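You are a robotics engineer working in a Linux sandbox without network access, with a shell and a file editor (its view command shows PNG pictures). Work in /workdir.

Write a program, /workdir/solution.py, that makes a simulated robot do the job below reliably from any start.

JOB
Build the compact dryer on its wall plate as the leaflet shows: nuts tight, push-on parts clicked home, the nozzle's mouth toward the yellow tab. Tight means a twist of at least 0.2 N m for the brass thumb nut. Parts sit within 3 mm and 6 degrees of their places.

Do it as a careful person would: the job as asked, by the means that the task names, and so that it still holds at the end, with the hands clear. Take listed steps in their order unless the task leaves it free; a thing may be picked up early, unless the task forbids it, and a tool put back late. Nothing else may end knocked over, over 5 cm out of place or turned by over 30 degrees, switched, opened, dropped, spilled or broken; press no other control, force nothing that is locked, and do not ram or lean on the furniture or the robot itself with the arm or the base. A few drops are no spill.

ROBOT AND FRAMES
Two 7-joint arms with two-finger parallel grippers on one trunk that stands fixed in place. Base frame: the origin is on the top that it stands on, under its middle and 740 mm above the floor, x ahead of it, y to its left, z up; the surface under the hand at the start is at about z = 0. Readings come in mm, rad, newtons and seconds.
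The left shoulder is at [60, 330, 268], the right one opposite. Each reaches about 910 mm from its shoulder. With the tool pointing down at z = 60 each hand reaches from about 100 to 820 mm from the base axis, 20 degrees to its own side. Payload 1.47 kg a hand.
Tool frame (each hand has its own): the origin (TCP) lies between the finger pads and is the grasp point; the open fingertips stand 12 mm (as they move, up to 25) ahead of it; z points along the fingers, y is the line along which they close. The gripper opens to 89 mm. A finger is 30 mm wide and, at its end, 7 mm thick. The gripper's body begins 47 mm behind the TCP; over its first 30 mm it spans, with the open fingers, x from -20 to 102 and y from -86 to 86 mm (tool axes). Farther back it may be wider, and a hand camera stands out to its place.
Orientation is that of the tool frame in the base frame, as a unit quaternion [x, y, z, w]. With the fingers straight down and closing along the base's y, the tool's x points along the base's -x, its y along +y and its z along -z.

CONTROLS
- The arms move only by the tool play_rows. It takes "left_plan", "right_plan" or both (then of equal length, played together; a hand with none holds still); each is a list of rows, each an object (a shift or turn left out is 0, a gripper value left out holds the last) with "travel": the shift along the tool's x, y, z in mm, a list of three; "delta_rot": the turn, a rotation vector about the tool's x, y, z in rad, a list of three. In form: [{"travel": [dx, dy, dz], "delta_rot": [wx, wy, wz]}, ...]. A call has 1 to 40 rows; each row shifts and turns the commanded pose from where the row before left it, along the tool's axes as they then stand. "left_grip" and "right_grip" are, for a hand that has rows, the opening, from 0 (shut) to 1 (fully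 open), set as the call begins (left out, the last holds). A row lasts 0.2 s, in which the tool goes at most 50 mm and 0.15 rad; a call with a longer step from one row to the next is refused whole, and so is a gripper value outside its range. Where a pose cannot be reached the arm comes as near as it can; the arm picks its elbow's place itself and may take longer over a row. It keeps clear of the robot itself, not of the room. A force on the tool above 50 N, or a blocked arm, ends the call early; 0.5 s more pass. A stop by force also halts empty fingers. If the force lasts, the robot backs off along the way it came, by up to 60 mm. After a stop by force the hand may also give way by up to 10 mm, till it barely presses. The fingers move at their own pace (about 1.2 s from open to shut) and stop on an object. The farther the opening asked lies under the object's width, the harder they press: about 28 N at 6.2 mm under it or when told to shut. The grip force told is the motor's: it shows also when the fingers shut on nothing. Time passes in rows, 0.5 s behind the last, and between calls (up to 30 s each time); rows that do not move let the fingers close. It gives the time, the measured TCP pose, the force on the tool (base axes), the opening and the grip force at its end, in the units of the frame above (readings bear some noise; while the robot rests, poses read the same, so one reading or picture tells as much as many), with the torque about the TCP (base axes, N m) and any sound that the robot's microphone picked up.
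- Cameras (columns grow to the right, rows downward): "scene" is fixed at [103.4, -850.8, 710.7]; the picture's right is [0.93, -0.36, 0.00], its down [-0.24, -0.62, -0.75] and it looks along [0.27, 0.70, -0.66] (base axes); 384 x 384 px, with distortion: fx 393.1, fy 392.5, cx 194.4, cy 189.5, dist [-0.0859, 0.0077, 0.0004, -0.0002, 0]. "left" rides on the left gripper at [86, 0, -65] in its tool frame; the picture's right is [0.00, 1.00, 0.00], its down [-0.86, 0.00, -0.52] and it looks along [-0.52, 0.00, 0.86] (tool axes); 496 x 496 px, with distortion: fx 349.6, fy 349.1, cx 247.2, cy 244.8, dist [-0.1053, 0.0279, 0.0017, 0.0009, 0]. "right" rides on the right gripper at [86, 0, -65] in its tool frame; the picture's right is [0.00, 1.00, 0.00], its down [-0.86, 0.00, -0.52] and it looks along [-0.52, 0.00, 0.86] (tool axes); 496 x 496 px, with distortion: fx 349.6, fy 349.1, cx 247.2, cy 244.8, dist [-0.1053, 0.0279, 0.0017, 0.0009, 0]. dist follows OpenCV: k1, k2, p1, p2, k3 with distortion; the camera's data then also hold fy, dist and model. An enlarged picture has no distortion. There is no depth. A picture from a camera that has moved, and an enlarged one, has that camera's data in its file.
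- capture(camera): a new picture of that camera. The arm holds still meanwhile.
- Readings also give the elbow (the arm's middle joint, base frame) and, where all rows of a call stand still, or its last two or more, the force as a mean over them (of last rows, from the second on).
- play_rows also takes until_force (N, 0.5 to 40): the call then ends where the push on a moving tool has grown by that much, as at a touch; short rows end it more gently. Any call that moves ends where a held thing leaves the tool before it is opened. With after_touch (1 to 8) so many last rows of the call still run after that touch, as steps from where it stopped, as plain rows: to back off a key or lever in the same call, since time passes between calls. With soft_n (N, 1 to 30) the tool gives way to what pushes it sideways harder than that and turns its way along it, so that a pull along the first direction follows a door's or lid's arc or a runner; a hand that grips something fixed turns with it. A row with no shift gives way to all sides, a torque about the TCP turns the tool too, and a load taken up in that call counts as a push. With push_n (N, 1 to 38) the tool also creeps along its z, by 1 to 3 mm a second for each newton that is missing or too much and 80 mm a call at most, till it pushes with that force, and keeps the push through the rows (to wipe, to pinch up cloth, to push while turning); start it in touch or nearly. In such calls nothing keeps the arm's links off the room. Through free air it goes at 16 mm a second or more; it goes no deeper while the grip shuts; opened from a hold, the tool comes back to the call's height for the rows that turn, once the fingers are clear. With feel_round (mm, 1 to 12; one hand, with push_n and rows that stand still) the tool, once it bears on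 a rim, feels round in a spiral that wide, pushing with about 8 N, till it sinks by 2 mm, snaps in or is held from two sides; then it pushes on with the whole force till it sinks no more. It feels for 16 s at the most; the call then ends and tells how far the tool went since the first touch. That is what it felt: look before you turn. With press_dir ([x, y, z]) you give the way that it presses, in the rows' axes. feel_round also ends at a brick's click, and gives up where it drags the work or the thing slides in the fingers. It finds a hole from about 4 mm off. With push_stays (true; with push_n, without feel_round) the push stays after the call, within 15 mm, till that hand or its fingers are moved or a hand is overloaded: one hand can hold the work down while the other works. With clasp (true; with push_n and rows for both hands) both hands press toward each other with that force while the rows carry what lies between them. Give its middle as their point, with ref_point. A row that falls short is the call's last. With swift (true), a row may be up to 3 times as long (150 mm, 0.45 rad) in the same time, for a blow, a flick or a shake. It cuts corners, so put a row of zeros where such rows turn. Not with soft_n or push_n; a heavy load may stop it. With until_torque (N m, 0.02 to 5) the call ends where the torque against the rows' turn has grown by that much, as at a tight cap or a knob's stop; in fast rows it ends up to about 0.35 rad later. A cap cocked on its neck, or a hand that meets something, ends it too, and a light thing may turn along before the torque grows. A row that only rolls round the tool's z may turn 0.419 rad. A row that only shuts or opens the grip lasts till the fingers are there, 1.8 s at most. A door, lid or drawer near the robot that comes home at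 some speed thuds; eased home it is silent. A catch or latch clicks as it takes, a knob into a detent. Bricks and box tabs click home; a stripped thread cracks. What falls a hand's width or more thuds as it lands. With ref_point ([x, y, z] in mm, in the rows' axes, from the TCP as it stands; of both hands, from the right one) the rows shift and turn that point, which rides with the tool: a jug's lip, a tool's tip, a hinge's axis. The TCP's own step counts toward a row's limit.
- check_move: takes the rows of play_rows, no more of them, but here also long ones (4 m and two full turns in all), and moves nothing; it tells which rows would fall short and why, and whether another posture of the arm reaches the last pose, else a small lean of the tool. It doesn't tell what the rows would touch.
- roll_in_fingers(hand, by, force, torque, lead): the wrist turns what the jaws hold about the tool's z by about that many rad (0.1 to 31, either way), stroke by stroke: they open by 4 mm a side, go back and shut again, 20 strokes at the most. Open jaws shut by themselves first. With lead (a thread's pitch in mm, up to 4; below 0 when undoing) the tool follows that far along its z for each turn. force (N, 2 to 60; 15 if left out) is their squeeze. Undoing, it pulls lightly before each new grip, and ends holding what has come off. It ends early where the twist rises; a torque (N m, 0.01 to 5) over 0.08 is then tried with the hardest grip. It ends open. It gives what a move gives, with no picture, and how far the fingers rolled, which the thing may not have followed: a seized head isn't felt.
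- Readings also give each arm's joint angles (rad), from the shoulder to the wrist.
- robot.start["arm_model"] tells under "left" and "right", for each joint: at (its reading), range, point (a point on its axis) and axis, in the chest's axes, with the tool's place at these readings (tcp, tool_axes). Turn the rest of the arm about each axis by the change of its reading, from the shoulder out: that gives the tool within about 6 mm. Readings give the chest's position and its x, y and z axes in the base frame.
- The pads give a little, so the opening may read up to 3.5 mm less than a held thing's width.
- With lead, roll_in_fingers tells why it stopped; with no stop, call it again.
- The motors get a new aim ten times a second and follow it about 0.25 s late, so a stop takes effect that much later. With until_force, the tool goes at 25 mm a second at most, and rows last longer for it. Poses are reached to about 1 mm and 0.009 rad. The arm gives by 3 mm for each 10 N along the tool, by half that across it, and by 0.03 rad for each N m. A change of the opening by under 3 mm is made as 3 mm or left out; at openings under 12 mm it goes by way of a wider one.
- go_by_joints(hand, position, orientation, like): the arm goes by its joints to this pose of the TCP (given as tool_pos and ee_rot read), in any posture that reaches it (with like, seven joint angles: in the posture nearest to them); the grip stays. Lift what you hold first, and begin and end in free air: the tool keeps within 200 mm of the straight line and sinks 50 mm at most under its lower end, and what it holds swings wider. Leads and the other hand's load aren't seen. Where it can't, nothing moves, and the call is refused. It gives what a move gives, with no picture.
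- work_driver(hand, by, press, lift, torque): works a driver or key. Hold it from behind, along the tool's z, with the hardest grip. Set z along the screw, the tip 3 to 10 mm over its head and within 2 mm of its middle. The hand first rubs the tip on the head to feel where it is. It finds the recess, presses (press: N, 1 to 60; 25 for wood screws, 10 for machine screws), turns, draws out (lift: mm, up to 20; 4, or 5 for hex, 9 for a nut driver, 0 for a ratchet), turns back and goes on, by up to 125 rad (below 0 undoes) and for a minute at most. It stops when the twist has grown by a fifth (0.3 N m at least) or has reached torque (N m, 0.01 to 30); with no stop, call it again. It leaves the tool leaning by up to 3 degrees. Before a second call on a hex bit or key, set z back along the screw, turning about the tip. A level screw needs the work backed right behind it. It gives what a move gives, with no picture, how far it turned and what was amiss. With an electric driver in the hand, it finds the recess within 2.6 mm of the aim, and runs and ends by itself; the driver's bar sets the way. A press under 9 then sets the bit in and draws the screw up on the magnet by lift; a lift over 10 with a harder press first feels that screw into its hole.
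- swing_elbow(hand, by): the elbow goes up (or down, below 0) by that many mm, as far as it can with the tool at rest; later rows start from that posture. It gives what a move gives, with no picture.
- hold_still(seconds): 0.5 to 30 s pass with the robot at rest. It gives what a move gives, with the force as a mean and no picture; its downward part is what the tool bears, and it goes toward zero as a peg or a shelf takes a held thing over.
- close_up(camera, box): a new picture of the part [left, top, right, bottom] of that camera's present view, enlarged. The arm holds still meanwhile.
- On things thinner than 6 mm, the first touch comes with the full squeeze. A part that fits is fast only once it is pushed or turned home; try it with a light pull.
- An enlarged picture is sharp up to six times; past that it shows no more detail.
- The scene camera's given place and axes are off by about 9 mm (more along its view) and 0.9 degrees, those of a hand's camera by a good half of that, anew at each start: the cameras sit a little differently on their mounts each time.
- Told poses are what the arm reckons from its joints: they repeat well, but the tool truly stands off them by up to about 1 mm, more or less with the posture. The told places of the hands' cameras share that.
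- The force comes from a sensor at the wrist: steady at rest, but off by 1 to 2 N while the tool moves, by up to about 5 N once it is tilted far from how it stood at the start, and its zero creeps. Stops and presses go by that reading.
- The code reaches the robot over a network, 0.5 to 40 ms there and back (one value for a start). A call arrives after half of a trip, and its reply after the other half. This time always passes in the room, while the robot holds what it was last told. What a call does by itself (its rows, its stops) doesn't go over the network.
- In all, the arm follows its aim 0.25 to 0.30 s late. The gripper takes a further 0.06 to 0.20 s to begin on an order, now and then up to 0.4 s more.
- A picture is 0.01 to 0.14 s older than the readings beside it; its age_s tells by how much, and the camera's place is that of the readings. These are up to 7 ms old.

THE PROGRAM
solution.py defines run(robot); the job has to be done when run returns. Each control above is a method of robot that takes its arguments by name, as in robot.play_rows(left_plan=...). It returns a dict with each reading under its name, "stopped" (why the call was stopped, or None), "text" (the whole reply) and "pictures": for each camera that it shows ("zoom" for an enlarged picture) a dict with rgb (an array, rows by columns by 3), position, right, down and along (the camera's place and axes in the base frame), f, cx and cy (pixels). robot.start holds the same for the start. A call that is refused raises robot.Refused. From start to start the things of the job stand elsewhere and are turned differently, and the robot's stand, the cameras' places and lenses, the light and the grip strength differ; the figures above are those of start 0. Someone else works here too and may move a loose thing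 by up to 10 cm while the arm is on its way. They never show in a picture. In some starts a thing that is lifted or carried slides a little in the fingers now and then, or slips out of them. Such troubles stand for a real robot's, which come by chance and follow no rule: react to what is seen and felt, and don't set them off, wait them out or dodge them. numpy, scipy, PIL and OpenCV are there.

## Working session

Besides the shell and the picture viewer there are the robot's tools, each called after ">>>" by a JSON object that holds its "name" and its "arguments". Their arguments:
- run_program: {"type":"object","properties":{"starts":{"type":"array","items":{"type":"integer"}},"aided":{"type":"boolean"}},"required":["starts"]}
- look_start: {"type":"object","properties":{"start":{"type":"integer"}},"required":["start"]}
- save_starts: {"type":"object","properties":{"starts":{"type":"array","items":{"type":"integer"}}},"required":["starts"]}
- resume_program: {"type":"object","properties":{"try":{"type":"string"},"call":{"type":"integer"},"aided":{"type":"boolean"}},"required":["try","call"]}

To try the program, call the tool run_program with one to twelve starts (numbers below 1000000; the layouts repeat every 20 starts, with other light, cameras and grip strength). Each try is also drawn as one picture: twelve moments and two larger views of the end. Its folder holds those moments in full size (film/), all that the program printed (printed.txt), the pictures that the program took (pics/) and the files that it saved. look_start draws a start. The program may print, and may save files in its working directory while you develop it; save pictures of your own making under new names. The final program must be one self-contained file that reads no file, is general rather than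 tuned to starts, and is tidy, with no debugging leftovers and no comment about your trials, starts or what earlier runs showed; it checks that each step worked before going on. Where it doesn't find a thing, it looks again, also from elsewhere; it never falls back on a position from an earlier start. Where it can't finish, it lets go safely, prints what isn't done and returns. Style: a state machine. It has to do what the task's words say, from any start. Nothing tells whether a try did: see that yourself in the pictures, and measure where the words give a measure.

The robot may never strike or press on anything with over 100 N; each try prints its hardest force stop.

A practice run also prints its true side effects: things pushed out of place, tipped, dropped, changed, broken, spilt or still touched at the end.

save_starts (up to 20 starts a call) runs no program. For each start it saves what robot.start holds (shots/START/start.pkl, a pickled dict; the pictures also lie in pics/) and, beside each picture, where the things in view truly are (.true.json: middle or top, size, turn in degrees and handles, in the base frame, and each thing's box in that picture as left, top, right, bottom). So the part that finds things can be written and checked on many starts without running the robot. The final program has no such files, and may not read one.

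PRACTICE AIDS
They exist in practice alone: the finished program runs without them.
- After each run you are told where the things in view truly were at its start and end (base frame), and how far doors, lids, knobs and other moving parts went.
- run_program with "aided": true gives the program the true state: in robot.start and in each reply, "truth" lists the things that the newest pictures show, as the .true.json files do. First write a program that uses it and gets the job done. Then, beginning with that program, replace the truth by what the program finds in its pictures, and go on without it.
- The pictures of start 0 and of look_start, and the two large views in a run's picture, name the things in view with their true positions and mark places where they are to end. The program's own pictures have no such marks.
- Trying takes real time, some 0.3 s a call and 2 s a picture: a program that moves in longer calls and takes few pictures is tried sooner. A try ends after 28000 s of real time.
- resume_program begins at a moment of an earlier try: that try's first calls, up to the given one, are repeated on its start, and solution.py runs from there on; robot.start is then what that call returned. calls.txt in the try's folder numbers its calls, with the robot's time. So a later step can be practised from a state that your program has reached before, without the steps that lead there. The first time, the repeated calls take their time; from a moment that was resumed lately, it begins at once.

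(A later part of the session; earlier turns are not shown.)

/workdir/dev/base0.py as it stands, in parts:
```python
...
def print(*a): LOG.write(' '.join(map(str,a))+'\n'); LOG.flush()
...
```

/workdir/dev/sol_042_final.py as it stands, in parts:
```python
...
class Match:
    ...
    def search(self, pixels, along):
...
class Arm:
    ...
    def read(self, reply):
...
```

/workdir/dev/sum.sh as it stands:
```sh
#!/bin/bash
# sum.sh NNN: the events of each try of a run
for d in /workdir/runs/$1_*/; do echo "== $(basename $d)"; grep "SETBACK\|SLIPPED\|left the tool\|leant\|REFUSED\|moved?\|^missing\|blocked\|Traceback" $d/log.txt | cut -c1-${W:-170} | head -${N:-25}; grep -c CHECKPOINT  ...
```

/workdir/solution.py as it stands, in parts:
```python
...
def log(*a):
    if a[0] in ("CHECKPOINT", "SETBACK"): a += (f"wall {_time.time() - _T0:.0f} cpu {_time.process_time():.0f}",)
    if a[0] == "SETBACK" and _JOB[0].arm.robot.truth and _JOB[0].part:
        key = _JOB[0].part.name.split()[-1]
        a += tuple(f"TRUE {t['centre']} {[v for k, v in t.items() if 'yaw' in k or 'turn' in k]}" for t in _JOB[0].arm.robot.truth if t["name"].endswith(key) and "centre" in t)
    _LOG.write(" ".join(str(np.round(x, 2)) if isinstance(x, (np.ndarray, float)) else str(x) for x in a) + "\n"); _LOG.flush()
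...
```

```bash
cd /workdir && cp dev/sol_042_final.py solution.py && N=40 W=230 dev/sum.sh 043; python3 - <<'E'
import re
for d in ('179','199'):
    L=open(f'/workdir/runs/043_start{d}/log.txt').read().split('\n')
    for i,l in enumerate(L):
        if re.search(r'50 N|above|backed|overload',l): print(d,i,l[:330])
E
```

```text
== 043_start179
missing []
SLIPPED
SETBACK the button cap has moved wall 1621 cpu 445 TRUE [410.0, -184.0, 10.0] [174.0]
SLIPPED
SETBACK the right hand can't rise wall 1809 cpu 522 TRUE [320.0, 239.0, 21.0] [-175.0]
15
== 043_start199
missing []
SETBACK the fingers met something on their way down wall 658 cpu 285 TRUE [379.0, -298.0, 8.0] [-174.0]
  #560 t920.6 play r plan=8 [350.9, 12.8, 85.7] F [0.3, -0.4, 0.4] w 33.9 e548 heard: thud | stopped in row 8 (right hand): the held thing left the tool; the commanded pose is now the measured one
SETBACK the right arm did not get there: stopped in row 8 (right hand): the held thing left the tool; the commanded pose is now the measured one wall 857 cpu 320 TRUE [358.0, 10.0, 38.0] [47.0]
  #725 t1211.3 play r plan=8 [442.0, -267.5, 99.1] F [-0.2, -0.6, -0.3] w 12.9 e563 J[-0.7 -0.1  0.9  2.5  0.1  0.7  0.2] stopped in row 4 (right hand): the held thing left the tool; the commanded pose is now the measured one
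SETBACK the right arm did not get there: stopped in row 4 (right hand): the held thing left the tool; the commanded pose is now the measured one wall 1134 cpu 406 TRUE [191.0, -152.0, 10.0] [-74.0] TRUE [447.0, -272.0, 11.0] [9.0]
  #901 t1807.0 play r plan=12 [385.8, -65.2, 157.1] F [-0.5, -1.0, -0.5] w 40.9 e563 J[-0.1 -0.1  0.7  2.3  0.1  0.9  0. ] stopped in row 8 (right hand): the held thing left the tool; the commanded pose is now the measured one
SETBACK the right arm did not get there: stopped in row 8 (right hand): the held thing left the tool; the commanded pose is now the measured one wall 1726 cpu 506 TRUE [451.0, -160.0, 9.0] [-135.0]
SLIPPED
SLIPPED
15
179 375   #249 t472.9 play r plan=16 push_n=4 press_dir=[-0.0009613769380470447, 0.5300975460272028, 0.8479361222700214] [75.9, -228.8, 39.6] F [-0.1, 0.7, -0.6] w 0.0 e558 stops so far: 1, the hardest at 50 N | stopped in row 7 (right hand): the force on the tool passed its limit at 50 N (the readings are from after the stop); the comm
179 377   #251 t474.1 play r plan=3 [76.0, -194.3, 94.9] F [-0.1, 0.7, -0.7] w 0.0 e552 stops so far: 1, the hardest at 50 N
179 379   #253 t477.9 play r plan=8 [117.6, -215.7, 257.3] F [-0.1, 0.6, -0.9] w 0.0 e422 stops so far: 1, the hardest at 50 N
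179 381   #254 t480.0 play r plan=8 [147.5, -247.6, 420.1] F [-0.2, 0.5, -0.7] w 0.0 e381 stops so far: 1, the hardest at 50 N
179 383   #255 t481.8 swin r by=92.23 [146.5, -247.2, 420.4] F [-0.2, 0.5, -0.7] w 0.0 e467 stops so far: 1, the hardest at 50 N
179 384   #256 t484.3 play r plan=2 grip=1.0 [146.5, -247.2, 420.4] F [-0.2, 0.6, -0.7] w 88.3 e467 stops so far: 1, the hardest at 50 N
179 385   #259 t486.7 play r plan=8 [226.1, -149.9, 378.2] F [-0.5, 0.6, -0.6] w 88.3 e441 stops so far: 1, the hardest at 50 N
179 387   #260 t488.8 play r plan=8 [291.8, -41.7, 337.5] F [-0.1, 0.0, -0.8] w 88.3 e383 J[-0.4 -1.3  0.7  2.5  1.1  1.5 -0.9] stops so far: 1, the hardest at 50 N
179 389   #261 t490.4 swin r by=127.19 [291.5, -41.7, 337.8] F [-0.3, 0.4, -0.6] w 88.3 e503 stops so far: 1, the hardest at 50 N
179 390   #264 t492.6 play r plan=8 [342.1, -37.9, 333.1] F [0.0, 0.2, -0.8] w 88.3 e542 stops so far: 1, the hardest at 50 N
179 392   #265 t494.7 play r plan=7 [388.5, -40.5, 330.7] F [-0.3, 0.5, -0.3] w 88.3 e562 stops so far: 1, the hardest at 50 N
179 394   #268 t497.7 play r plan=12 [332.8, 11.9, 329.4] F [-0.2, 0.5, -0.5] w 88.3 e563 stops so far: 1, the hardest at 50 N
179 396   #269 t500.6 play r plan=12 [268.5, 55.0, 330.1] F [-0.2, 0.6, -0.6] w 88.3 e564 stops so far: 1, the hardest at 50 N
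179 407   #272 t533.0 play r plan=9 [274.4, -108.6, 197.2] F [0.0, 0.3, -0.8] w 89.0 e540 stops so far: 1, the hardest at 50 N
179 409   #275 t536.2 play r plan=13 [283.8, -96.6, 197.6] F [0.1, 0.7, -0.8] w 88.3 e529 stops so far: 1, the hardest at 50 N
179 411   #276 t539.1 play r plan=12 [292.3, -84.4, 197.7] F [0.0, 0.5, -0.6] w 88.3 e493 J[-0.2 -0.8  0.9  2.5  0.6  1.1  0.7] stops so far: 1, the hardest at 50 N
179 413   #277 t540.4 swin r by=61.81 [292.3, -84.6, 197.7] F [0.1, 0.7, -0.7] w 88.3 e547 stops so far: 1, the hardest at 50 N
179 414   #280 t543.4 play r plan=12 [264.8, -61.7, 198.4] F [0.1, 0.4, -0.7] w 88.3 e553 stops so far: 1, the hardest at 50 N
179 416   #281 t546.4 play r plan=12 [236.5, -42.1, 198.3] F [0.1, 0.5, -0.6] w 88.3 e555 stops so far: 1, the hardest at 50 N
179 423   #284 t568.1 play r plan=10 [146.5, -246.9, 338.0] F [0.1, 0.5, -0.7] w 88.3 e377 stops so far: 1, the hardest at 50 N
179 425   #285 t569.5 swin r by=63.33 [146.4, -247.2, 338.5] F [-0.2, 0.4, -0.8] w 88.3 e435 stops so far: 1, the hardest at 50 N
179 426   #288 t572.8 play r plan=13 [174.8, -237.6, 333.6] F [-0.3, 0.4, -0.3] w 88.3 e394 stops so far: 1, the hardest at 50 N
179 428   #289 t575.7 play r plan=12 [202.2, -232.4, 329.9] F [0.0, 0.5, -0.4] w 89.0 e316 stops so far: 1, the hardest at 50 N
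179 430   #290 t577.6 swin r by=120.35 [202.2, -232.2, 329.2] F [0.1, 0.4, -0.5] w 88.3 e432 stops so far: 1, the hardest at 50 N
179 431   #293 t580.6 play r plan=12 [141.3, -178.2, 329.6] F [0.1, 0.4, -0.6] w 88.3 e433 stops so far: 1, the hardest at 50 N
179 433   #294 t583.3 play r plan=11 [69.5, -158.1, 330.1] F [0.2, 0.4, -0.8] w 88.3 e429 stops so far: 1, the hardest at 50 N
179 440   #297 t616.5 play r plan=13 [259.0, -163.0, 364.9] F [0.0, 0.4, -0.8] w 88.3 e501 stops so far: 1, the hardest at 50 N
179 442   #298 t619.6 play r plan=13 [405.9, -371.5, 398.2] F [0.4, 0.8, -1.1] w 88.3 e534 stops so far: 1, the hardest at 50 N
179 444   #299 t622.5 play r plan=12 [334.8, -659.4, 430.7] F [-0.2, 0.4, -0.7] w 89.0 e550 J[ 0.6 -0.4 -1.1  1.6 -0.3  1.7  0.3] stops so far: 1, the hardest at 50 N
179 446   #300 t624.8 go_b r  [336.5, -659.3, 429.7] F [-0.1, 0.4, -0.7] w 88.3 e565 stops so far: 1, the hardest at 50 N
179 465   #320 t629.6 play r plan=9 [304.9, -474.4, 420.4] F [0.1, 0.1, -0.6] w 88.3 e456 stops so far: 1, the hardest at 50 N
179 467   #323 t632.2 play r plan=9 [304.8, -185.1, 422.1] F [-0.1, 0.2, -0.4] w 88.3 e441 stops so far: 1, the hardest at 50 N
179 472   #327 t637.6 play r plan=9 [177.8, -154.7, 254.5] F [0.3, 0.3, -0.6] w 88.3 e444 stops so far: 1, the hardest at 50 N
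179 474   #328 t639.9 play r plan=9 [79.2, -192.5, 85.7] F [-0.1, 0.5, -0.8] w 88.3 e508 J[ 0.2 -0.7  1.1  2.8  0.6  1.4 -0.4] stops so far: 1, the hardest at 50 N
179 483   #330 t641.8 play r plan=1 grip=0.65 [76.6, -205.0, 65.3] F [0.0, 0.7, -0.5] w 57.6 e511 J[ 0.2 -0.7  1.2  2.9  0.6  1.4 -0.4] stops so far: 1, the hardest at 50 N
179 485   #331 t644.8 play r plan=11 until_force=6 [66.3, -225.6, 32.0] F [0.1, 0.5, -0.5] w 57.6 e552 J[ 0.5 -0.4  0.9  3.   0.5  1.1 -0.2] stops so far: 1, the hardest at 50 N
179 488   #333 t646.5 play r plan=2 grip=0.22 [66.4, -225.5, 32.0] F [0.2, 0.6, -0.4] w 32.0 e552 J[ 0.5 -0.4  0.9  3.   0.5  1.1 -0.2] stops so far: 1, the hardest at 50 N
179 490   #335 t649.9 play r plan=14 [199.5, -126.3, 94.1] F [0.1, 0.2, -0.8] w 32.0 e563 J[ 0.2 -0.1  0.8  2.5  0.   1.2 -0.1] stops so far: 1, the hardest at 50 N
179 492   #336 t653.0 play r plan=13 [426.9, -185.4, 54.3] F [0.0, 0.6, -0.7] w 32.0 e504 stops so far: 1, the hardest at 50 N
179 498   #338 t654.0 play r plan=1 [428.1, -185.6, 41.2] F [0.2, 0.7, -0.5] w 32.0 e498 stops so far: 1, the hardest at 50 N
179 500   #339 t656.3 play r plan=14 until_force=2.5 [428.2, -185.6, 32.2] F [0.0, 0.5, 0.1] w 32.0 e494 stops so far: 1, the hardest at 50 N | stopped in row 9 (right hand): FORCE
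179 501   #340 t657.6 play r plan=2 grip=0.54 [428.2, -185.6, 32.2] F [0.2, 0.5, -0.5] w 48.0 e494 stops so far: 1, the hardest at 50 N
179 502   #341 t658.8 play r plan=3 [445.9, -153.4, 85.6] F [0.1, 0.6, -0.6] w 48.0 e498 stops so far: 1, the hardest at 50 N
179 506   #343 t663.1 play r plan=13 [397.7, -239.9, 84.3] F [0.2, 0.3, -0.9] w 48.0 e565 stops so far: 1, the hardest at 50 N
179 515   #345 t664.8 play r plan=1 grip=0.65 [405.1, -229.5, 64.8] F [0.3, 0.3, -0.5] w 57.9 e565 stops so far: 1, the hardest at 50 N
179 517   #346 t667.5 play r plan=11 until_force=6 [416.7, -210.3, 32.2] F [0.1, 0.0, -0.5] w 57.9 e556 stops so far: 1, the hardest at 50 N
179 520   #348 t669.2 play r plan=2 grip=0.22 [416.6, -210.1, 32.2] F [0.2, 0.2, -0.6] w 32.0 e556 stops so far: 1, the hardest at 50 N
179 522   #350 t671.8 play r plan=10 [410.4, -222.3, 92.9] F [0.1, 0.5, -0.9] w 32.0 e565 stops so far: 1, the hardest at 50 N
179 524   #351 t674.1 play r plan=9 [429.6, -183.3, 55.1] F [0.1, 0.7, -0.7] w 32.0 e498 stops so far: 1, the hardest at 50 N
179 531   #353 t675.7 play r plan=4 [422.7, -193.5, 44.0] F [0.1, 0.5, -0.7] w 32.0 e540 J[-0.3  0.3  0.7  2.4 -0.4  0.8 -0.3] stops so far: 1, the hardest at 50 N
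179 533   #354 t677.5 play r plan=14 until_force=2.5 [422.1, -193.1, 37.3] F [-0.2, 0.4, 0.2] w 32.0 e538 J[-0.3  0.3  0.7  2.4 -0.5  0.8 -0.3] stops so far: 1, the hardest at 50 N | stopped in row 6 (right hand): FORCE
179 534   #355 t678.9 play r plan=2 grip=0.54 [422.1, -193.1, 37.3] F [0.3, 0.4, -0.5] w 48.0 e538 J[-0.3  0.3  0.7  2.4 -0.5  0.8 -0.3] stops so far: 1, the hardest at 50 N
179 535   #356 t680.0 play r plan=3 [428.6, -179.6, 100.9] F [0.3, 0.3, -0.8] w 48.0 e553 J[-0.3  0.1  0.8  2.3 -0.3  1.  -0.4] stops so far: 1, the hardest at 50 N
179 539   #358 t681.2 play r plan=3 [420.4, -200.0, 102.8] F [0.2, 0.4, -0.6] w 48.0 e564 J[-0.4 -0.1  0.7  2.5  0.1  0.7 -0.8] stops so far: 1, the hardest at 50 N
179 548   #361 t684.3 play r plan=7 [391.5, -248.9, 85.0] F [0.2, 0.5, -0.8] w 48.0 e565 stops so far: 1, the hardest at 50 N
179 557   #363 t686.0 play r plan=1 grip=0.65 [399.2, -236.9, 64.4] F [0.3, 0.3, -0.6] w 57.9 e565 stops so far: 1, the hardest at 50 N
179 559   #364 t688.5 play r plan=10 until_force=6 [410.6, -216.8, 31.3] F [0.4, 0.2, -0.5] w 57.9 e557 stops so far: 1, the hardest at 50 N
179 562   #366 t690.2 play r plan=2 grip=0.22 [410.6, -216.7, 31.4] F [0.3, 0.3, -0.4] w 32.0 e557 stops so far: 1, the hardest at 50 N
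179 564   #368 t692.8 play r plan=10 [404.9, -229.9, 92.3] F [0.4, 0.5, -0.8] w 32.0 e564 stops so far: 1, the hardest at 50 N
179 566   #369 t695.1 play r plan=9 [423.3, -192.5, 54.0] F [0.4, 0.8, -0.5] w 32.0 e502 stops so far: 1, the hardest at 50 N
179 572   #371 t696.1 play r plan=1 [423.6, -193.6, 40.9] F [0.2, 0.6, -0.6] w 32.0 e496 stops so far: 1, the hardest at 50 N
179 574   #372 t698.3 play r plan=14 until_force=2.5 [422.5, -193.5, 31.3] F [0.4, 0.7, 0.0] w 32.0 e492 stops so far: 1, the hardest at 50 N | stopped in row 9 (right hand): FORCE
179 575   #373 t699.7 play r plan=2 grip=0.54 [422.5, -193.5, 31.3] F [0.3, 0.5, -0.5] w 48.0 e492 stops so far: 1, the hardest at 50 N
179 576   #374 t700.8 play r plan=3 [440.7, -161.3, 85.0] F [0.2, 0.6, -0.4] w 48.0 e497 stops so far: 1, the hardest at 50 N
179 580   #376 t702.9 play r plan=7 [414.7, -208.5, 102.4] F [0.3, 0.5, -0.4] w 48.0 e564 J[-0.4 -0.1  0.7  2.6  0.1  0.7 -0.8] stops so far: 1, the hardest at 50 N
179 589   #378 t704.6 play r plan=1 grip=0.65 [416.7, -206.2, 77.7] F [0.2, 0.3, -0.7] w 57.9 e562 J[-0.4 -0.   0.7  2.6  0.1  0.6 -0.8] stops so far: 1, the hardest at 50 N
179 591   #379 t707.4 play r plan=11 until_force=6 [416.7, -206.8, 37.9] F [0.3, 0.3, -0.5] w 57.9 e555 J[-0.4  0.1  0.7  2.6 -0.2  0.5 -0.6] stops so far: 1, the hardest at 50 N
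179 594   #381 t709.1 play r plan=2 grip=0.22 [416.7, -206.7, 38.0] F [0.3, 0.2, -0.3] w 32.0 e555 J[-0.4  0.1  0.7  2.6 -0.2  0.5 -0.6] stops so far: 1, the hardest at 50 N
179 596   #383 t712.2 play r plan=13 [253.5, -69.2, 73.6] F [0.3, 0.4, -0.8] w 32.0 e541 J[-0.2 -0.4  1.2  2.7  0.7  0.7  0.4] stops so far: 1, the hardest at 50 N
179 605   #386 t713.4 play r plan=1 [254.5, -69.6, 55.6] F [0.1, 0.4, -0.6] w 32.0 e547 J[-0.3 -0.4  1.3  2.7  0.6  0.6  0.5] stops so far: 1, the hardest at 50 N
179 613   #389 t714.6 play r plan=1 [254.7, -69.8, 55.8] F [0.2, 0.3, -0.8] w 32.0 e547 J[-0.3 -0.4  1.3  2.7  0.6  0.6  0.5] stops so far: 1, the hardest at 50 N
179 616   #390 t716.9 play r plan=9 until_force=4 [255.2, -69.3, 43.3] F [0.0, 0.2, 0.4] w 32.0 e550 J[-0.4 -0.3  1.4  2.7  0.6  0.5  0.5] stops so far: 1, the hardest at 50 N | stopped in row 9 (right hand): FORCE
179 619   #391 t718.5 play r plan=8 until_force=18 [255.0, -69.6, 41.9] F [1.0, 0.8, -3.9] w 32.0 e551 J[-0.4 -0.3  1.4  2.7  0.6  0.5  0.5] heard: snap | stops so far: 1, the hardest at 50 N | stopped in row 5 (right hand): FORCE
179 622   #392 t720.0 play r plan=2 grip=0.45 [255.1, -69.5, 41.8] F [0.2, 0.6, -0.7] w 40.0 e551 J[-0.4 -0.3  1.4  2.7  0.6  0.5  0.5] stops so far: 1, the hardest at 50 N
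179 623   #393 t720.9 play r plan=2 [255.2, -69.3, 87.8] F [0.5, 0.5, -0.7] w 40.0 e538 J[-0.1 -0.5  1.1  2.7  0.6  0.8  0.4] stops so far: 1, the hardest at 50 N
179 626   #394 t722.6 play r plan=2 grip=1.0 [255.2, -69.1, 87.6] F [0.2, 0.5, -0.8] w 89.0 e538 J[-0.1 -0.5  1.1  2.7  0.6  0.8  0.4] stops so far: 1, the hardest at 50 N
179 633   #397 t727.1 play r plan=13 [349.4, -10.8, 109.5] F [0.4, 0.5, -0.9] w 89.0 e543 J[-0.5  0.3  1.3  2.3 -0.2  0.8  0. ] stops so far: 1, the hardest at 50 N
179 635   #398 t730.0 play r plan=12 [350.8, 72.4, 111.8] F [0.4, 0.3, -0.8] w 89.0 e449 J[-0.2  0.8  1.2  1.9 -0.4  1.1 -0.9] stops so far: 1, the hardest at 50 N
179 637   #399 t731.5 swin r by=71.69 [349.9, 72.6, 112.5] F [0.2, 0.9, -0.6] w 89.0 e516 stops so far: 1, the hardest at 50 N
179 638   #400 t734.6 play r plan=12 [304.9, 137.0, 83.7] F [0.4, 0.5, -0.8] w 89.0 e464 stops so far: 1, the hardest at 50 N
179 647   #402 t736.4 play r plan=1 grip=0.7 [291.3, 137.5, 63.8] F [0.3, 0.7, -0.7] w 62.1 e463 stops so far: 1, the hardest at 50 N
179 649   #403 t739.1 play r plan=11 until_force=6 [269.1, 142.5, 31.7] F [0.3, 0.5, -0.5] w 62.1 e453 stops so far: 1, the hardest at 50 N
179 652   #405 t740.8 play r plan=2 grip=0.27 [269.1, 142.5, 31.7] F [0.3, 0.5, -0.4] w 35.8 e453 stops so far: 1, the hardest at 50 N
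179 654   #407 t743.9 play r plan=12 [346.7, 83.5, 162.3] F [0.3, 0.5, -1.1] w 35.8 e510 stops so far: 1, the hardest at 50 N
179 656   #408 t746.8 play r plan=12 [419.0, -81.6, 166.4] F [0.3, 0.6, -0.9] w 35.8 e538 stops so far: 1, the hardest at 50 N
179 658   #409 t749.7 play r plan=12 [425.5, -188.8, 61.9] F [0.5, 1.0, -0.5] w 35.8 e515 stops so far: 1, the hardest at 50 N
179 664   #411 t750.7 play r plan=1 [425.8, -187.8, 48.2] F [0.2, 0.6, -0.8] w 35.8 e507 stops so far: 1, the hardest at 50 N
179 666   #412 t753.0 play r plan=14 until_force=2.5 [426.3, -187.6, 39.6] F [0.1, 0.7, 0.0] w 35.8 e503 stops so far: 1, the hardest at 50 N | stopped in row 9 (right hand): FORCE
179 667   #413 t754.3 play r plan=2 grip=0.58 [426.3, -187.6, 39.6] F [0.3, 0.7, -0.5] w 51.8 e503 stops so far: 1, the hardest at 50 N
179 668   #414 t755.4 play r plan=3 [443.5, -153.7, 91.8] F [0.3, 0.6, -0.4] w 51.8 e505 stops so far: 1, the hardest at 50 N
179 672   #416 t757.3 play r plan=6 [419.9, -200.5, 110.9] F [0.2, 0.6, -0.6] w 51.8 e565 stops so far: 1, the hardest at 50 N
179 681   #419 t758.9 play r plan=1 [425.3, -190.3, 110.7] F [0.4, 0.5, -0.7] w 51.8 e564 stops so far: 1, the hardest at 50 N
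< truncated lines 112-324 >
... hardest at 50 N
179 1406   #741 t1588.6 play l plan=10 [391.4, 129.1, 250.9] F [0.5, 0.1, -2.6] w 45.1 e563 stops so far: 1, the hardest at 50 N
179 1408   #742 t1591.2 play l plan=10 [266.5, -9.3, 236.5] F [0.6, 0.0, -2.1] w 45.1 e562 stops so far: 1, the hardest at 50 N
179 1414   #744 t1593.7 play l plan=1 [267.6, -10.5, 217.3] F [0.6, 0.2, -2.3] w 45.1 e562 stops so far: 1, the hardest at 50 N
179 1419   #746 t1596.4 play l plan=1 [267.5, -10.6, 217.8] F [0.2, -0.1, -2.0] w 45.1 e563 stops so far: 1, the hardest at 50 N
179 1422   #747 t1604.9 play l plan=40 until_force=4 [267.3, -11.0, 137.5] F [0.0, 0.3, -1.9] w 45.1 e564 stops so far: 1, the hardest at 50 N
179 1423   #748 t1606.8 play l plan=8 until_force=4 [267.0, -10.9, 128.2] F [0.1, 0.2, -1.6] w 45.1 e564 stops so far: 1, the hardest at 50 N | stopped in row 7 (left hand): FORCE
179 1426   #749 t1608.7 play l plan=8 until_force=18 [266.9, -11.3, 128.0] F [-0.3, 1.5, -0.4] w 45.1 e564 stops so far: 1, the hardest at 50 N | stopped in row 7 (left hand): FORCE
179 1429   #750 t1609.8 play l plan=2 grip=0.61 [267.6, -11.0, 127.6] F [0.8, -0.2, 0.8] w 53.8 e564 stops so far: 1, the hardest at 50 N
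179 1430   #751 t1610.7 play l plan=2 [267.5, -11.8, 172.6] F [0.8, -0.3, 1.1] w 53.8 e564 stops so far: 1, the hardest at 50 N
179 1433   #752 t1611.8 play l plan=2 [316.3, -9.8, 145.1] F [0.6, 0.0, 0.8] w 53.8 e563 stops so far: 1, the hardest at 50 N
179 1435   #753 t1613.5 play l plan=2 grip=0.0 [316.2, -9.8, 145.0] F [0.7, -0.3, 1.0] w 0.0 e563 stops so far: 1, the hardest at 50 N
179 1436   #754 t1614.2 play l plan=1 [315.5, -9.9, 130.9] F [0.8, 0.0, 0.8] w 0.0 e562 stops so far: 1, the hardest at 50 N
179 1438   #755 t1617.9 play l plan=17 until_force=33 [315.8, -9.9, 124.6] F [-0.2, 0.5, 2.5] w 0.0 e561 heard: snap | stops so far: 1, the hardest at 50 N | stopped in row 16 (left hand): FORCE
179 1440   #756 t1618.8 play l plan=2 [315.7, -9.3, 154.8] F [0.8, -0.4, 0.6] w 0.0 e563 stops so far: 1, the hardest at 50 N
179 1443   #757 t1620.9 play l plan=2 grip=1.0 [316.2, -9.2, 154.4] F [0.5, 0.2, 0.4] w 89.0 e563 stops so far: 1, the hardest at 50 N
179 1448   #760 t1624.7 play l plan=12 [327.3, -103.1, 147.4] F [0.1, 0.0, 0.9] w 89.0 e539 stops so far: 1, the hardest at 50 N
179 1450   #761 t1627.4 play l plan=11 [325.8, -175.6, 100.3] F [1.0, -0.7, 0.8] w 89.0 e486 J[ 0.5  0.6  0.7  1.8 -0.5  1.   0.2] stops so far: 1, the hardest at 50 N
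179 1459   #763 t1629.1 play l plan=1 grip=0.61 [323.5, -174.4, 74.8] F [0.6, 0.2, 0.9] w 54.1 e479 J[ 0.5  0.6  0.7  1.8 -0.5  0.9  0.3] stops so far: 1, the hardest at 50 N
179 1461   #764 t1631.8 play l plan=11 until_force=6 [323.2, -174.0, 35.8] F [0.9, 0.0, 1.2] w 54.1 e464 stops so far: 1, the hardest at 50 N
179 1467   #767 t1633.1 play l plan=3 [323.5, -173.4, 100.1] F [0.4, -0.2, 0.3] w 54.1 e489 J[ 0.5  0.6  0.7  1.8 -0.5  1.   0.2] stops so far: 1, the hardest at 50 N
179 1469   #769 t1636.8 play l plan=15 [533.4, 109.0, 221.0] F [0.3, -0.3, 0.9] w 54.1 e546 stops so far: 1, the hardest at 50 N
179 1471   #770 t1640.1 play l plan=14 [525.3, 432.5, 326.5] F [0.6, 0.2, 1.0] w 54.1 e562 stops so far: 1, the hardest at 50 N
179 1473   #771 t1643.4 play l plan=14 [336.7, 659.0, 430.7] F [0.6, -0.2, 1.0] w 54.1 e565 stops so far: 1, the hardest at 50 N
179 1475   #773 t1646.4 play r plan=12 [400.8, -377.4, 424.8] F [0.1, 0.7, -0.6] w 88.3 e535 stops so far: 1, the hardest at 50 N
179 1477   #774 t1649.1 play r plan=11 [288.9, -195.2, 420.3] F [0.1, 0.4, -0.5] w 88.3 e437 stops so far: 1, the hardest at 50 N
179 1479   #777 t1651.4 play r plan=8 [289.3, -40.4, 338.0] F [0.0, 0.8, -0.9] w 88.3 e499 stops so far: 1, the hardest at 50 N
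179 1481   #780 t1653.5 play r plan=8 [340.8, -37.5, 334.8] F [0.3, 0.4, -0.7] w 88.3 e539 stops so far: 1, the hardest at 50 N
179 1483   #781 t1655.5 play r plan=7 [387.2, -40.3, 330.1] F [0.3, 0.5, -0.5] w 88.3 e560 J[-0.1 -0.3  0.8  2.   0.1  1.3  1. ] stops so far: 1, the hardest at 50 N
179 1485   #784 t1658.5 play r plan=12 [331.5, 12.1, 330.1] F [0.3, 0.5, -0.9] w 88.3 e563 stops so far: 1, the hardest at 50 N
179 1487   #785 t1661.4 play r plan=12 [267.6, 55.4, 329.6] F [0.2, 0.6, -0.8] w 88.3 e564 stops so far: 1, the hardest at 50 N
179 1498   #788 t1686.5 play r plan=8 [299.8, 14.1, 313.3] F [0.4, 0.5, -0.7] w 88.3 e545 stops so far: 1, the hardest at 50 N
179 1500   #789 t1688.7 play r plan=8 [324.7, -28.7, 296.7] F [0.4, 0.4, -0.6] w 88.3 e508 stops so far: 1, the hardest at 50 N
179 1502   #792 t1690.8 play r plan=8 [355.5, -19.9, 297.3] F [0.1, 0.4, -0.7] w 88.3 e526 J[-0.2 -0.6  0.8  2.3  0.5  1.1  0.3] stops so far: 1, the hardest at 50 N
179 1504   #793 t1692.8 play r plan=7 [383.0, -13.9, 297.5] F [0.6, 0.1, -0.9] w 88.3 e535 J[-0.6 -0.5  1.2  2.   0.4  1.3  0.9] stops so far: 1, the hardest at 50 N
179 1506   #796 t1695.8 play r plan=12 [357.8, 10.7, 298.0] F [0.3, 0.5, -0.7] w 88.3 e558 J[-0.3 -0.3  1.   2.   0.2  1.3 -0.2] stops so far: 1, the hardest at 50 N
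179 1508   #797 t1698.7 play r plan=12 [330.8, 32.9, 297.6] F [0.2, 0.6, -0.7] w 88.3 e563 J[-0.  -0.2  0.8  2.   0.3  1.3 -1.4] stops so far: 1, the hardest at 50 N
179 1515   #800 t1712.9 play r plan=9 [327.2, -90.1, 317.9] F [0.0, 0.6, -0.8] w 88.3 e503 stops so far: 1, the hardest at 50 N
179 1517   #801 t1715.3 play r plan=9 [288.2, -194.5, 337.7] F [-0.1, 0.5, -0.7] w 88.3 e370 stops so far: 1, the hardest at 50 N
179 1519   #804 t1717.5 play r plan=8 [337.5, -209.1, 333.9] F [0.1, 0.5, -0.9] w 88.3 e434 stops so far: 1, the hardest at 50 N
179 1521   #805 t1718.9 swin r by=65.74 [337.5, -209.3, 333.7] F [0.1, 0.6, -0.7] w 88.3 e495 stops so far: 1, the hardest at 50 N
179 1522   #806 t1720.8 play r plan=7 [379.6, -228.9, 329.6] F [0.3, 0.6, -0.8] w 88.3 e540 stops so far: 1, the hardest at 50 N
179 1524   #809 t1723.8 play r plan=12 [347.9, -158.7, 330.0] F [0.0, 0.6, -0.8] w 88.3 e545 stops so far: 1, the hardest at 50 N
179 1526   #810 t1726.8 play r plan=12 [302.0, -98.3, 329.3] F [0.3, 0.8, -0.7] w 88.3 e547 stops so far: 1, the hardest at 50 N
179 1533   #813 t1751.6 play r plan=8 [342.9, -145.5, 258.6] F [0.0, 0.6, -0.8] w 88.3 e522 stops so far: 1, the hardest at 50 N
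179 1535   #814 t1753.8 play r plan=8 [374.3, -199.5, 189.2] F [-0.4, 1.1, -0.7] w 88.3 e511 stops so far: 1, the hardest at 50 N
179 1537   #817 t1756.0 play r plan=8 [406.3, -204.9, 189.7] F [0.1, 0.5, -0.4] w 88.3 e542 stops so far: 1, the hardest at 50 N
179 1539   #818 t1757.9 play r plan=7 [433.7, -213.0, 190.6] F [-0.1, 0.7, -0.6] w 88.3 e558 J[-0.4 -0.3  0.7  2.4  0.1  0.9  1.2] stops so far: 1, the hardest at 50 N
179 1541   #821 t1760.9 play r plan=12 [422.2, -180.1, 190.4] F [0.0, 0.8, -0.4] w 88.3 e563 stops so far: 1, the hardest at 50 N
179 1543   #822 t1763.8 play r plan=12 [407.1, -148.9, 190.4] F [0.1, 0.7, -0.5] w 88.3 e564 stops so far: 1, the hardest at 50 N
179 1551   #825 t1778.8 play r plan=9 [410.9, -183.2, 99.6] F [0.0, 0.6, -0.7] w 88.3 e564 stops so far: 1, the hardest at 50 N
179 1560   #827 t1780.5 play r plan=1 grip=0.61 [410.5, -184.2, 74.8] F [0.2, 0.6, -0.7] w 54.4 e562 stops so far: 1, the hardest at 50 N
179 1562   #828 t1783.2 play r plan=11 until_force=6 [411.0, -184.7, 34.6] F [0.1, 0.7, -0.5] w 54.4 e554 stops so far: 1, the hardest at 50 N
179 1565   #830 t1785.0 play r plan=2 grip=0.18 [410.5, -184.2, 35.1] F [-0.1, 0.7, -0.1] w 27.5 e554 stops so far: 1, the hardest at 50 N
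179 1567   #832 t1788.0 play r plan=11 [359.6, -125.1, 165.1] F [0.2, 0.5, -0.5] w 27.5 e560 stops so far: 1, the hardest at 50 N
179 1569   #833 t1790.7 play r plan=11 [267.0, 47.5, 166.5] F [0.1, 0.5, -0.6] w 27.5 e563 J[ 0.2 -0.1  0.8  2.3  0.1  0.9 -0. ] stops so far: 1, the hardest at 50 N
179 1578   #836 t1792.3 play r plan=1 [266.6, 48.2, 149.2] F [0.1, 0.5, -0.5] w 27.5 e562 J[ 0.2 -0.   0.8  2.3  0.   0.8 -0. ] stops so far: 1, the hardest at 50 N
179 1586   #839 t1793.8 play r plan=1 [267.1, 49.3, 148.6] F [0.1, 0.7, -0.5] w 27.5 e562 J[ 0.2 -0.   0.8  2.3  0.   0.8  0. ] stops so far: 1, the hardest at 50 N
179 1589   #840 t1795.7 play r plan=8 until_force=4 [266.7, 48.8, 141.4] F [-0.3, 0.1, 0.4] w 27.5 e562 J[ 0.2 -0.   0.8  2.3  0.   0.8  0. ] stops so far: 1, the hardest at 50 N | stopped in row 7 (right hand): FORCE
179 1591   #841 t1799.0 play r plan=14 push_n=6 [267.0, 48.4, 137.1] F [-2.1, -2.5, 5.4] w 27.5 e561 J[ 0.2 -0.   0.8  2.3  0.   0.8  0. ] stops so far: 1, the hardest at 50 N
179 1592   #842 t1800.0 play r plan=2 until_force=4 [266.9, 48.4, 137.3] F [-0.7, -0.4, 0.8] w 27.5 e561 J[ 0.2 -0.   0.8  2.3  0.   0.8  0. ] stops so far: 1, the hardest at 50 N | stopped in row 2 (right hand): FORCE
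179 1595   #843 t1801.9 play r plan=7 until_force=18 [266.5, 48.3, 136.2] F [-0.4, 0.1, 0.2] w 27.5 e561 J[ 0.2 -0.   0.8  2.3 -0.   0.8  0. ] heard: snap | stops so far: 1, the hardest at 50 N | stopped in row 7 (right hand): FORCE
179 1598   #844 t1803.2 play r plan=2 grip=0.4 [266.9, 48.9, 136.2] F [0.0, 0.6, -0.4] w 36.5 e561 J[ 0.2  0.   0.8  2.3 -0.   0.8  0. ] stops so far: 1, the hardest at 50 N
179 1599   #845 t1804.1 play r plan=2 [266.4, 48.8, 181.9] F [0.3, 0.7, -0.7] w 36.5 e563 J[ 0.2 -0.1  0.8  2.3  0.1  1.  -0. ] stops so far: 1, the hardest at 50 N
179 1602   #846 t1805.9 play r plan=2 grip=1.0 [266.6, 49.0, 181.4] F [0.1, 0.5, -0.5] w 89.0 e563 J[ 0.2 -0.1  0.8  2.3  0.1  1.  -0. ] stops so far: 1, the hardest at 50 N
179 1609   #849 t1809.0 play r plan=8 [128.7, 59.5, 99.7] F [0.2, 0.7, -0.4] w 89.0 e546 J[ 0.5  0.2  0.9  2.2 -0.2  1.   0.3] stops so far: 1, the hardest at 50 N
179 1618   #851 t1810.9 play r plan=1 grip=0.74 [127.5, 51.9, 75.8] F [0.2, 0.6, -0.5] w 65.9 e542 J[ 0.5  0.3  0.9  2.3 -0.2  1.   0.3] stops so far: 1, the hardest at 50 N
179 1620   #852 t1813.4 play r plan=10 until_force=6 [123.6, 42.8, 37.2] F [0.3, 0.5, -0.5] w 65.9 e531 J[ 0.5  0.3  0.8  2.3 -0.3  0.9  0.4] stops so far: 1, the hardest at 50 N
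179 1623   #854 t1815.1 play r plan=2 grip=0.47 [123.6, 42.9, 37.4] F [-0.2, 0.7, 0.6] w 53.8 e532 J[ 0.5  0.3  0.8  2.3 -0.3  0.9  0.4] stops so far: 1, the hardest at 50 N
179 1625   #856 t1817.7 play r plan=10 [197.2, 140.0, 101.1] F [0.0, 0.7, -1.0] w 53.8 e499 J[ 0.6  0.5  0.8  1.8 -0.3  1.2  0.3] stops so far: 1, the hardest at 50 N
179 1627   #857 t1820.2 play r plan=9 [320.7, 235.0, 59.3] F [0.2, 0.6, -1.1] w 53.8 e380 stops so far: 1, the hardest at 50 N
179 1634   #859 t1822.5 play r plan=1 [319.8, 233.7, 46.5] F [0.1, 0.6, -0.8] w 53.8 e375 stops so far: 1, the hardest at 50 N
179 1636   #860 t1824.8 play r plan=14 until_force=2.5 [319.9, 234.3, 37.4] F [0.1, 1.0, -0.1] w 53.8 e371 stops so far: 1, the hardest at 50 N | stopped in row 9 (right hand): FORCE
179 1637   #861 t1826.1 play r plan=2 grip=0.79 [320.0, 234.2, 37.4] F [0.1, 0.6, -0.3] w 70.1 e371 stops so far: 1, the hardest at 50 N
179 1638   #862 t1827.3 play r plan=3 [326.1, 249.7, 100.6] F [0.3, 0.8, -0.3] w 70.1 e366 stops so far: 1, the hardest at 50 N
179 1642   #863 t1829.1 play r plan=7 [325.7, 248.9, 179.6] F [0.3, 0.8, -0.5] w 70.1 e341 right hand out of reach, approached as far as the arm can: row 3 (row 3: the arm is stretched; short by 6.0 mm and 0.0 rad) | stops so far: 1, the hardest at 50 N
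179 1648   #867 t1830.8 play r plan=5 [325.2, 249.6, 300.3] F [0.4, 0.8, -0.4] w 70.1 e462 stops so far: 1, the hardest at 50 N
179 1651   #868 t1833.9 go_b r  [335.9, -659.8, 430.0] F [0.7, 0.2, -0.8] w 70.1 e565 stops so far: 1, the hardest at 50 N
179 1652   #870 t1837.0 play l plan=13 [399.3, 424.0, 263.0] F [0.6, 0.1, 0.9] w 54.1 e556 stops so far: 1, the hardest at 50 N
179 1654   #871 t1840.2 play l plan=13 [318.3, 240.5, 95.7] F [0.5, 0.0, 1.2] w 54.1 e547 stops so far: 1, the hardest at 50 N
179 1655   #872 t1840.9 play l plan=1 [320.7, 240.2, 97.0] F [0.6, 0.1, 1.3] w 54.1 e548 stops so far: 1, the hardest at 50 N
179 1664   #874 t1842.8 play l plan=1 grip=1.0 [319.3, 239.9, 72.1] F [0.5, 0.0, 1.1] w 89.0 e556 stops so far: 1, the hardest at 50 N
179 1666   #875 t1845.5 play l plan=11 until_force=6 [319.3, 239.9, 32.2] F [0.6, -0.2, 1.1] w 89.0 e564 stops so far: 1, the hardest at 50 N
179 1669   #877 t1847.2 play l plan=2 grip=0.59 [319.5, 239.8, 32.5] F [0.6, -0.4, 1.8] w 64.3 e564 stops so far: 1, the hardest at 50 N
179 1671   #879 t1850.0 play l plan=11 [357.6, 152.0, 166.3] F [0.8, -0.1, 0.9] w 64.3 e550 J[-0.2 -0.4  0.7  2.6  0.4  1.   0.9] stops so far: 1, the hardest at 50 N
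179 1673   #880 t1852.7 play l plan=11 [263.6, -8.0, 172.8] F [0.6, 0.5, 0.3] w 64.3 e535 J[-0.2 -0.5  1.2  2.4  0.5  1.   2.2] stops so far: 1, the hardest at 50 N
179 1682   #883 t1855.1 play l plan=1 [261.6, -9.9, 153.7] F [0.7, -0.2, 0.9] w 64.3 e538 J[-0.3 -0.5  1.2  2.4  0.5  1.   2.2] stops so far: 1, the hardest at 50 N
179 1690   #886 t1857.7 play l plan=1 [261.3, -10.1, 152.5] F [0.7, 0.1, 0.7] w 64.3 e539 J[-0.3 -0.5  1.2  2.4  0.5  1.   2.2] stops so far: 1, the hardest at 50 N
179 1693   #887 t1859.9 play l plan=12 until_force=4 [261.4, -10.7, 142.5] F [0.5, 0.1, 2.8] w 64.3 e540 J[-0.3 -0.4  1.3  2.4  0.5  0.9  2.2] stops so far: 1, the hardest at 50 N | stopped in row 8 (left hand): FORCE
179 1695   #888 t1863.2 play l plan=14 push_n=6 [261.7, -10.7, 140.8] F [-0.6, 0.9, 5.7] w 64.3 e540 J[-0.3 -0.4  1.3  2.4  0.5  0.9  2.2] stops so far: 1, the hardest at 50 N
179 1696   #889 t1864.5 play l plan=6 until_force=4 [261.7, -10.7, 138.0] F [0.2, 0.0, 0.8] w 64.3 e541 J[-0.3 -0.4  1.3  2.4  0.5  0.9  2.2] stops so far: 1, the hardest at 50 N | stopped in row 4 (left hand): FORCE
179 1699   #890 t1866.6 play l plan=10 until_force=18 [261.0, -10.4, 133.6] F [2.0, -0.8, -6.3] w 64.3 e541 J[-0.3 -0.4  1.3  2.4  0.5  0.9  2.2] heard: snap | stops so far: 1, the hardest at 50 N | stopped in row 8 (left hand): FORCE
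179 1702   #891 t1868.1 play l plan=2 grip=0.81 [261.0, -10.4, 133.6] F [0.7, 0.2, 1.1] w 72.3 e541 J[-0.3 -0.4  1.3  2.4  0.5  0.9  2.2] stops so far: 1, the hardest at 50 N
179 1703   #892 t1869.0 play l plan=2 [260.9, -10.0, 181.5] F [0.7, 0.0, 1.3] w 72.3 e535 J[-0.2 -0.5  1.1  2.4  0.5  1.1  2.2] stops so far: 1, the hardest at 50 N
179 1704   #893 t1869.8 play l plan=1 [261.7, -10.4, 178.1] F [0.4, -0.2, 1.3] w 72.3 e536 J[-0.2 -0.5  1.2  2.4  0.5  1.1  2.2] stops so far: 1, the hardest at 50 N
179 1707   #894 t1871.3 play l plan=2 grip=1.0 [261.7, -10.4, 178.1] F [0.7, -0.2, 1.3] w 89.0 e536 J[-0.2 -0.5  1.2  2.4  0.5  1.1  2.2] stops so far: 1, the hardest at 50 N
179 1715   #897 t1874.4 play l plan=11 [441.1, 187.1, 266.6] F [0.5, -0.1, 1.2] w 89.0 e559 J[-0.4 -0.3  0.7  2.2  0.2  1.2  1.5] stops so far: 1, the hardest at 50 N
179 1717   #898 t1876.9 play l plan=10 [464.0, 436.6, 348.3] F [0.6, 0.1, 1.7] w 89.0 e565 stops so far: 1, the hardest at 50 N
179 1719   #899 t1879.6 play l plan=10 [335.3, 659.2, 430.2] F [0.5, 0.5, 1.4] w 89.0 e565 stops so far: 1, the hardest at 50 N
```

```bash
cd /workdir && sed -i 's/stops so far: 1, the hardest at 50 N//' runs/043_start179/log.txt; grep -n -A9 "^drag" runs/043_start179/log.txt | grep -v "  miss" | cut -c1-420 | head -30; echo ----; grep -n -A9 "^drag" runs/043_start199/log.txt | grep -v "  miss" | grep "drag r\|drag l\|until_f\|push_n" | cut -c1-300; echo ---; grep -H "press_dir" runs/0[34]*/log.txt | cut -c1-60,130-330 | head -20; grep -n -A42 "def drags" src/g_plan.py
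```

```text
256:drag right [106.66 108.08  38.21  43.34   0.57   0.54] [83.15 34.44  0.  ]
257-STATE drag terminal block
258-  #163 t222.7 play r plan=2 [32.5, -219.9, 45.8] F [0.2, 0.4, 0.3] w 0.0 e560 J[ 0.4 -0.2  1.1  2.9  0.4  1.2 -1.6] 
260-  #164 t225.5 play r plan=12 until_force=3 [27.6, -229.1, 36.6] F [0.2, 0.3, 0.5] w 0.0 e561 J[ 0.4 -0.2  1.1  2.9  0.4  1.1 -1.6] stopped in row 12 (right hand): FORCE
261-  #165 t229.3 play r plan=16 push_n=4 press_dir=[-3.096634042248248e-05, 0.7077672822261935, 0.7064456619239963] [111.4, -192.9, 26.2] F [0.2, 0.7, -0.2] w 0.0 e551 J[ 0.2  0.2  0.9  2.7 -0.1  1.1 -1.4] 
262-STATE back_off terminal block
263-  #167 t230.4 play r plan=3 [133.7, -153.4, 72.2] F [0.2, 0.0, -0.2] w 0.0 e556 J[ 0.2  0.1  0.9  2.5 -0.   1.3 -1.5] 
264-STATE survey terminal block
265-  #169 t233.8 play r plan=7 [141.1, -202.5, 252.2] F [0.1, 0.4, -0.2] w 0.0 e493 
--
325:drag right [103.36 105.63  40.33  46.64   0.38   0.41] [83.15 34.44  0.  ]
326-STATE drag terminal block
327-  #217 t347.3 play r plan=2 [38.4, -223.2, 48.6] F [0.0, 0.5, -0.3] w 0.0 e550 
329-  #218 t349.9 play r plan=12 until_force=3 [35.9, -227.9, 39.0] F [0.1, 0.3, 0.4] w 0.0 e553 stopped in row 10 (right hand): FORCE
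330-  #219 t353.4 play r plan=15 push_n=4 press_dir=[0.0010192024666538795, 0.5304888476271538, 0.8476913021669775] [119.0, -194.3, 25.7] F [0.0, 0.5, -0.2] w 0.0 e564 
331-STATE back_off terminal block
332-  #221 t354.5 play r plan=3 [136.6, -165.0, 80.9] F [0.1, 0.7, -0.1] w 0.0 e563 
333-STATE survey terminal block
334-  #223 t357.5 play r plan=12 [119.7, -206.4, 253.3] F [0.2, 0.4, -0.4] w 0.0 e387 
--
349:drag right [ 101.43   92.67   40.73 -101.43    0.11    0.55] [83.15 34.44  0.  ]
350-STATE drag terminal block
351-  #233 t405.3 play r plan=2 [41.3, -234.0, 49.2] F [0.1, 0.4, -0.4] w 0.0 e550 
353-  #234 t408.2 play r plan=12 until_force=3 [40.7, -239.4, 39.1] F [-0.1, 0.9, 0.7] w 0.0 e553 
354-STATE back_off terminal block
355-  #236 t409.6 play r plan=3 [41.1, -205.4, 94.9] F [0.3, 0.7, -0.7] w 0.0 e543 
356-STATE survey terminal block
357-  #238 t413.4 play r plan=13 [43.7, -242.4, 275.9] F [0.3, 0.6, -0.7] w 0.0 e356 
--
371:drag right [95.4  91.66 40.74 84.6   0.05  0.56] [83.15 34.44  0.  ]
----
256:drag right [114.46  97.32  43.9   35.54  -0.46   0.64] [63.64 63.64  0.  ]
260-  #164 t229.3 play r plan=12 until_force=3 [20.8, -241.6, 43.8] F [0.1, 0.1, 0.8] w 0.0 e563 J[ 1.7 -0.2  0.7  2.9 -0.1  1.1 -0.2] stopped in row 11 (right hand): FORCE
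261-  #165 t233.0 play r plan=16 push_n=4 press_dir=[0.70682538220294, 0.00010800282343419599, 0.7073880599847994] [82.8, -177.6, 35.0] F [0.0, 0.0, 0.3] w 0.0 e563 
334:drag right [102.94 108.58  40.31  47.06   0.38   0.41] [83.15 34.44  0.  ]
338-  #229 t335.8 play r plan=12 until_force=3 [35.5, -223.9, 38.8] F [-0.2, -0.5, 0.8] w 0.0 e548 stopped in row 11 (right hand): FORCE
339-  #230 t339.3 play r plan=15 push_n=4 press_dir=[-0.0006398588337948766, 0.5308661032770874, 0.8474554684300961] [119.4, -190.8, 27.9] F [-0.4, -0.3, 0.2] w 0.0 e564 
449:drag right [ 98.14 110.11  40.32  51.86   0.34   0.44] [90.  0.  0.]
453-  #320 t522.0 play r plan=12 until_force=3 [43.9, -221.8, 38.8] F [-0.2, -0.4, 1.0] w 0.0 e551 stopped in row 10 (right hand): FORCE
454-  #321 t525.8 play r plan=16 push_n=4 press_dir=[0.0010569009992239266, 0.5299379678898056, 0.8480357499239649] [134.1, -221.2, 28.7] F [-0.1, -0.3, 0.5] w 0.0 e564 
---
runs/032_start99/log.txt:  #181 t261.5 play r plan=16 push_n9847993] [81.0, -173.1, 34.8] F [-0.3, -0.8, -0.1] w 0.0 e563 
runs/033_start99/log.txt:  #182 t264.7 play l plan=7 push_n=52926245] [249.7, 181.1, 52.3] F [0.3, -1.8, 4.5] w 0.0 e555 
runs/034_start99/log.txt:  #182 t264.6 play l plan=7 push_n=14089] [250.6, 181.1, 56.6] F [-0.6, -2.5, 6.3] w 0.0 e560 
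runs/034_start99/log.txt:  #193 t285.4 play l plan=7 push_n=604719] [263.8, 147.7, 51.0] F [-0.2, 1.1, 2.9] w 0.0 e566 
runs/035_start99/log.txt:  #184 t262.4 play r plan=16 push_n71383] [80.3, -173.6, 34.1] F [-0.5, -1.0, 0.2] w 0.0 e562 
runs/039_start139/log.txt:  #157 t228.3 play r plan=16 push_713828] [109.8, -192.9, 24.1] F [-0.4, -0.5, -0.6] w 0.0 e508 J[-0.3  0.6  1.3  2.7 -0.5  1.2 -1. ] 
runs/039_start139/log.txt:  #178 t261.1 play r plan=15 push_2521113] [113.7, -195.2, 25.2] F [-0.2, -0.2, -0.4] w 0.0 e563 J[-1.3  0.2  2.4  2.9 -0.1  0.9 -1.4] 
runs/039_start139/log.txt:  #200 t293.0 play r plan=16 push_7207024] [118.9, -192.3, 26.4] F [-0.4, -0.4, -0.6] w 0.0 e564 J[-1.3  0.2  2.4  2.9 -0.1  0.9 -1.4] 
runs/043_start179/log.txt:  #165 t229.3 play r plan=16 push_19239963] [111.4, -192.9, 26.2] F [0.2, 0.7, -0.2] w 0.0 e551 J[ 0.2  0.2  0.9  2.7 -0.1  1.1 -1.4] 
runs/043_start179/log.txt:  #219 t353.4 play r plan=15 push_1669775] [119.0, -194.3, 25.7] F [0.0, 0.5, -0.2] w 0.0 e564 
runs/043_start179/log.txt:  #249 t472.9 play r plan=16 push_22700214] [75.9, -228.8, 39.6] F [-0.1, 0.7, -0.6] w 0.0 e558  | stopped in row 7 (right hand): the force on the tool passed its limit at 50 N (the readings are from after the stop); the commanded pose
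runs/043_start199/log.txt:  #165 t233.0 play r plan=16 push_847994] [82.8, -177.6, 35.0] F [0.0, 0.0, 0.3] w 0.0 e563 
runs/043_start199/log.txt:  #230 t339.3 play r plan=15 push_84300961] [119.4, -190.8, 27.9] F [-0.4, -0.3, 0.2] w 0.0 e564 
runs/043_start199/log.txt:  #321 t525.8 play r plan=16 push_9239649] [134.1, -221.2, 28.7] F [-0.1, -0.3, 0.5] w 0.0 e564 
177:    def drags(self, arm):
178-        """Ways to draw the part into the open with the shut fingertips on its top, best first: (rating, tool, way)."""
179-        body, middle, found = place(self.part.pose, self.part.fine_skin), self.part.middle() * (1, 1, 0), []
180-        top = body[body[:, 2] > body[:, 2].max() - 1]
181-        rim = top[np.unique((top @ circle(1, 0, count=8).T).argmax(0))]
182-        points = np.vstack([top.mean(0)] + [share * rim + (1 - share) * top.mean(0) for share in (0.4, 0.7)])
183-        ways = [way for way in circle(DRAG, 0, count=16)
184-                if all(self.room.clear(body + share * way + 3 * Z, 2) for share in np.linspace(0.25, 1, 6))]
185-        if ways and self.free_spots:
186-            way = min(ways, key=lambda way: np.linalg.norm(middle + way - self.free_spots, axis=1).min())
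187-            for bearing, lean, roll in itertools.product(range(0, 360, 30), (0, 20, 32, 45), (0, 90, 180, 270)):
188-                axes = turn(Z, bearing) @ turn(Y, lean) @ DOWN @ turn(Z, roll)
189-                hand = place(axes, arm.hull(0))
190-                tip = hand[hand[:, 2] < hand[:, 2].min() + 0.5].mean(0)
191-                for point in points:
192-                    tool, tipsy = shift(*point - tip) @ axes, max(0, (point - top.mean(0)) @ unit(way))
193-                    rating = self.rate(arm, tool, 0)
194-                    if rating is not None and self.rate(arm, shift(*way) @ tool, 0) is not None:
195-                        found.append((rating - lean / 20 - tipsy, tool, way))
196-        return best_first(found)
```

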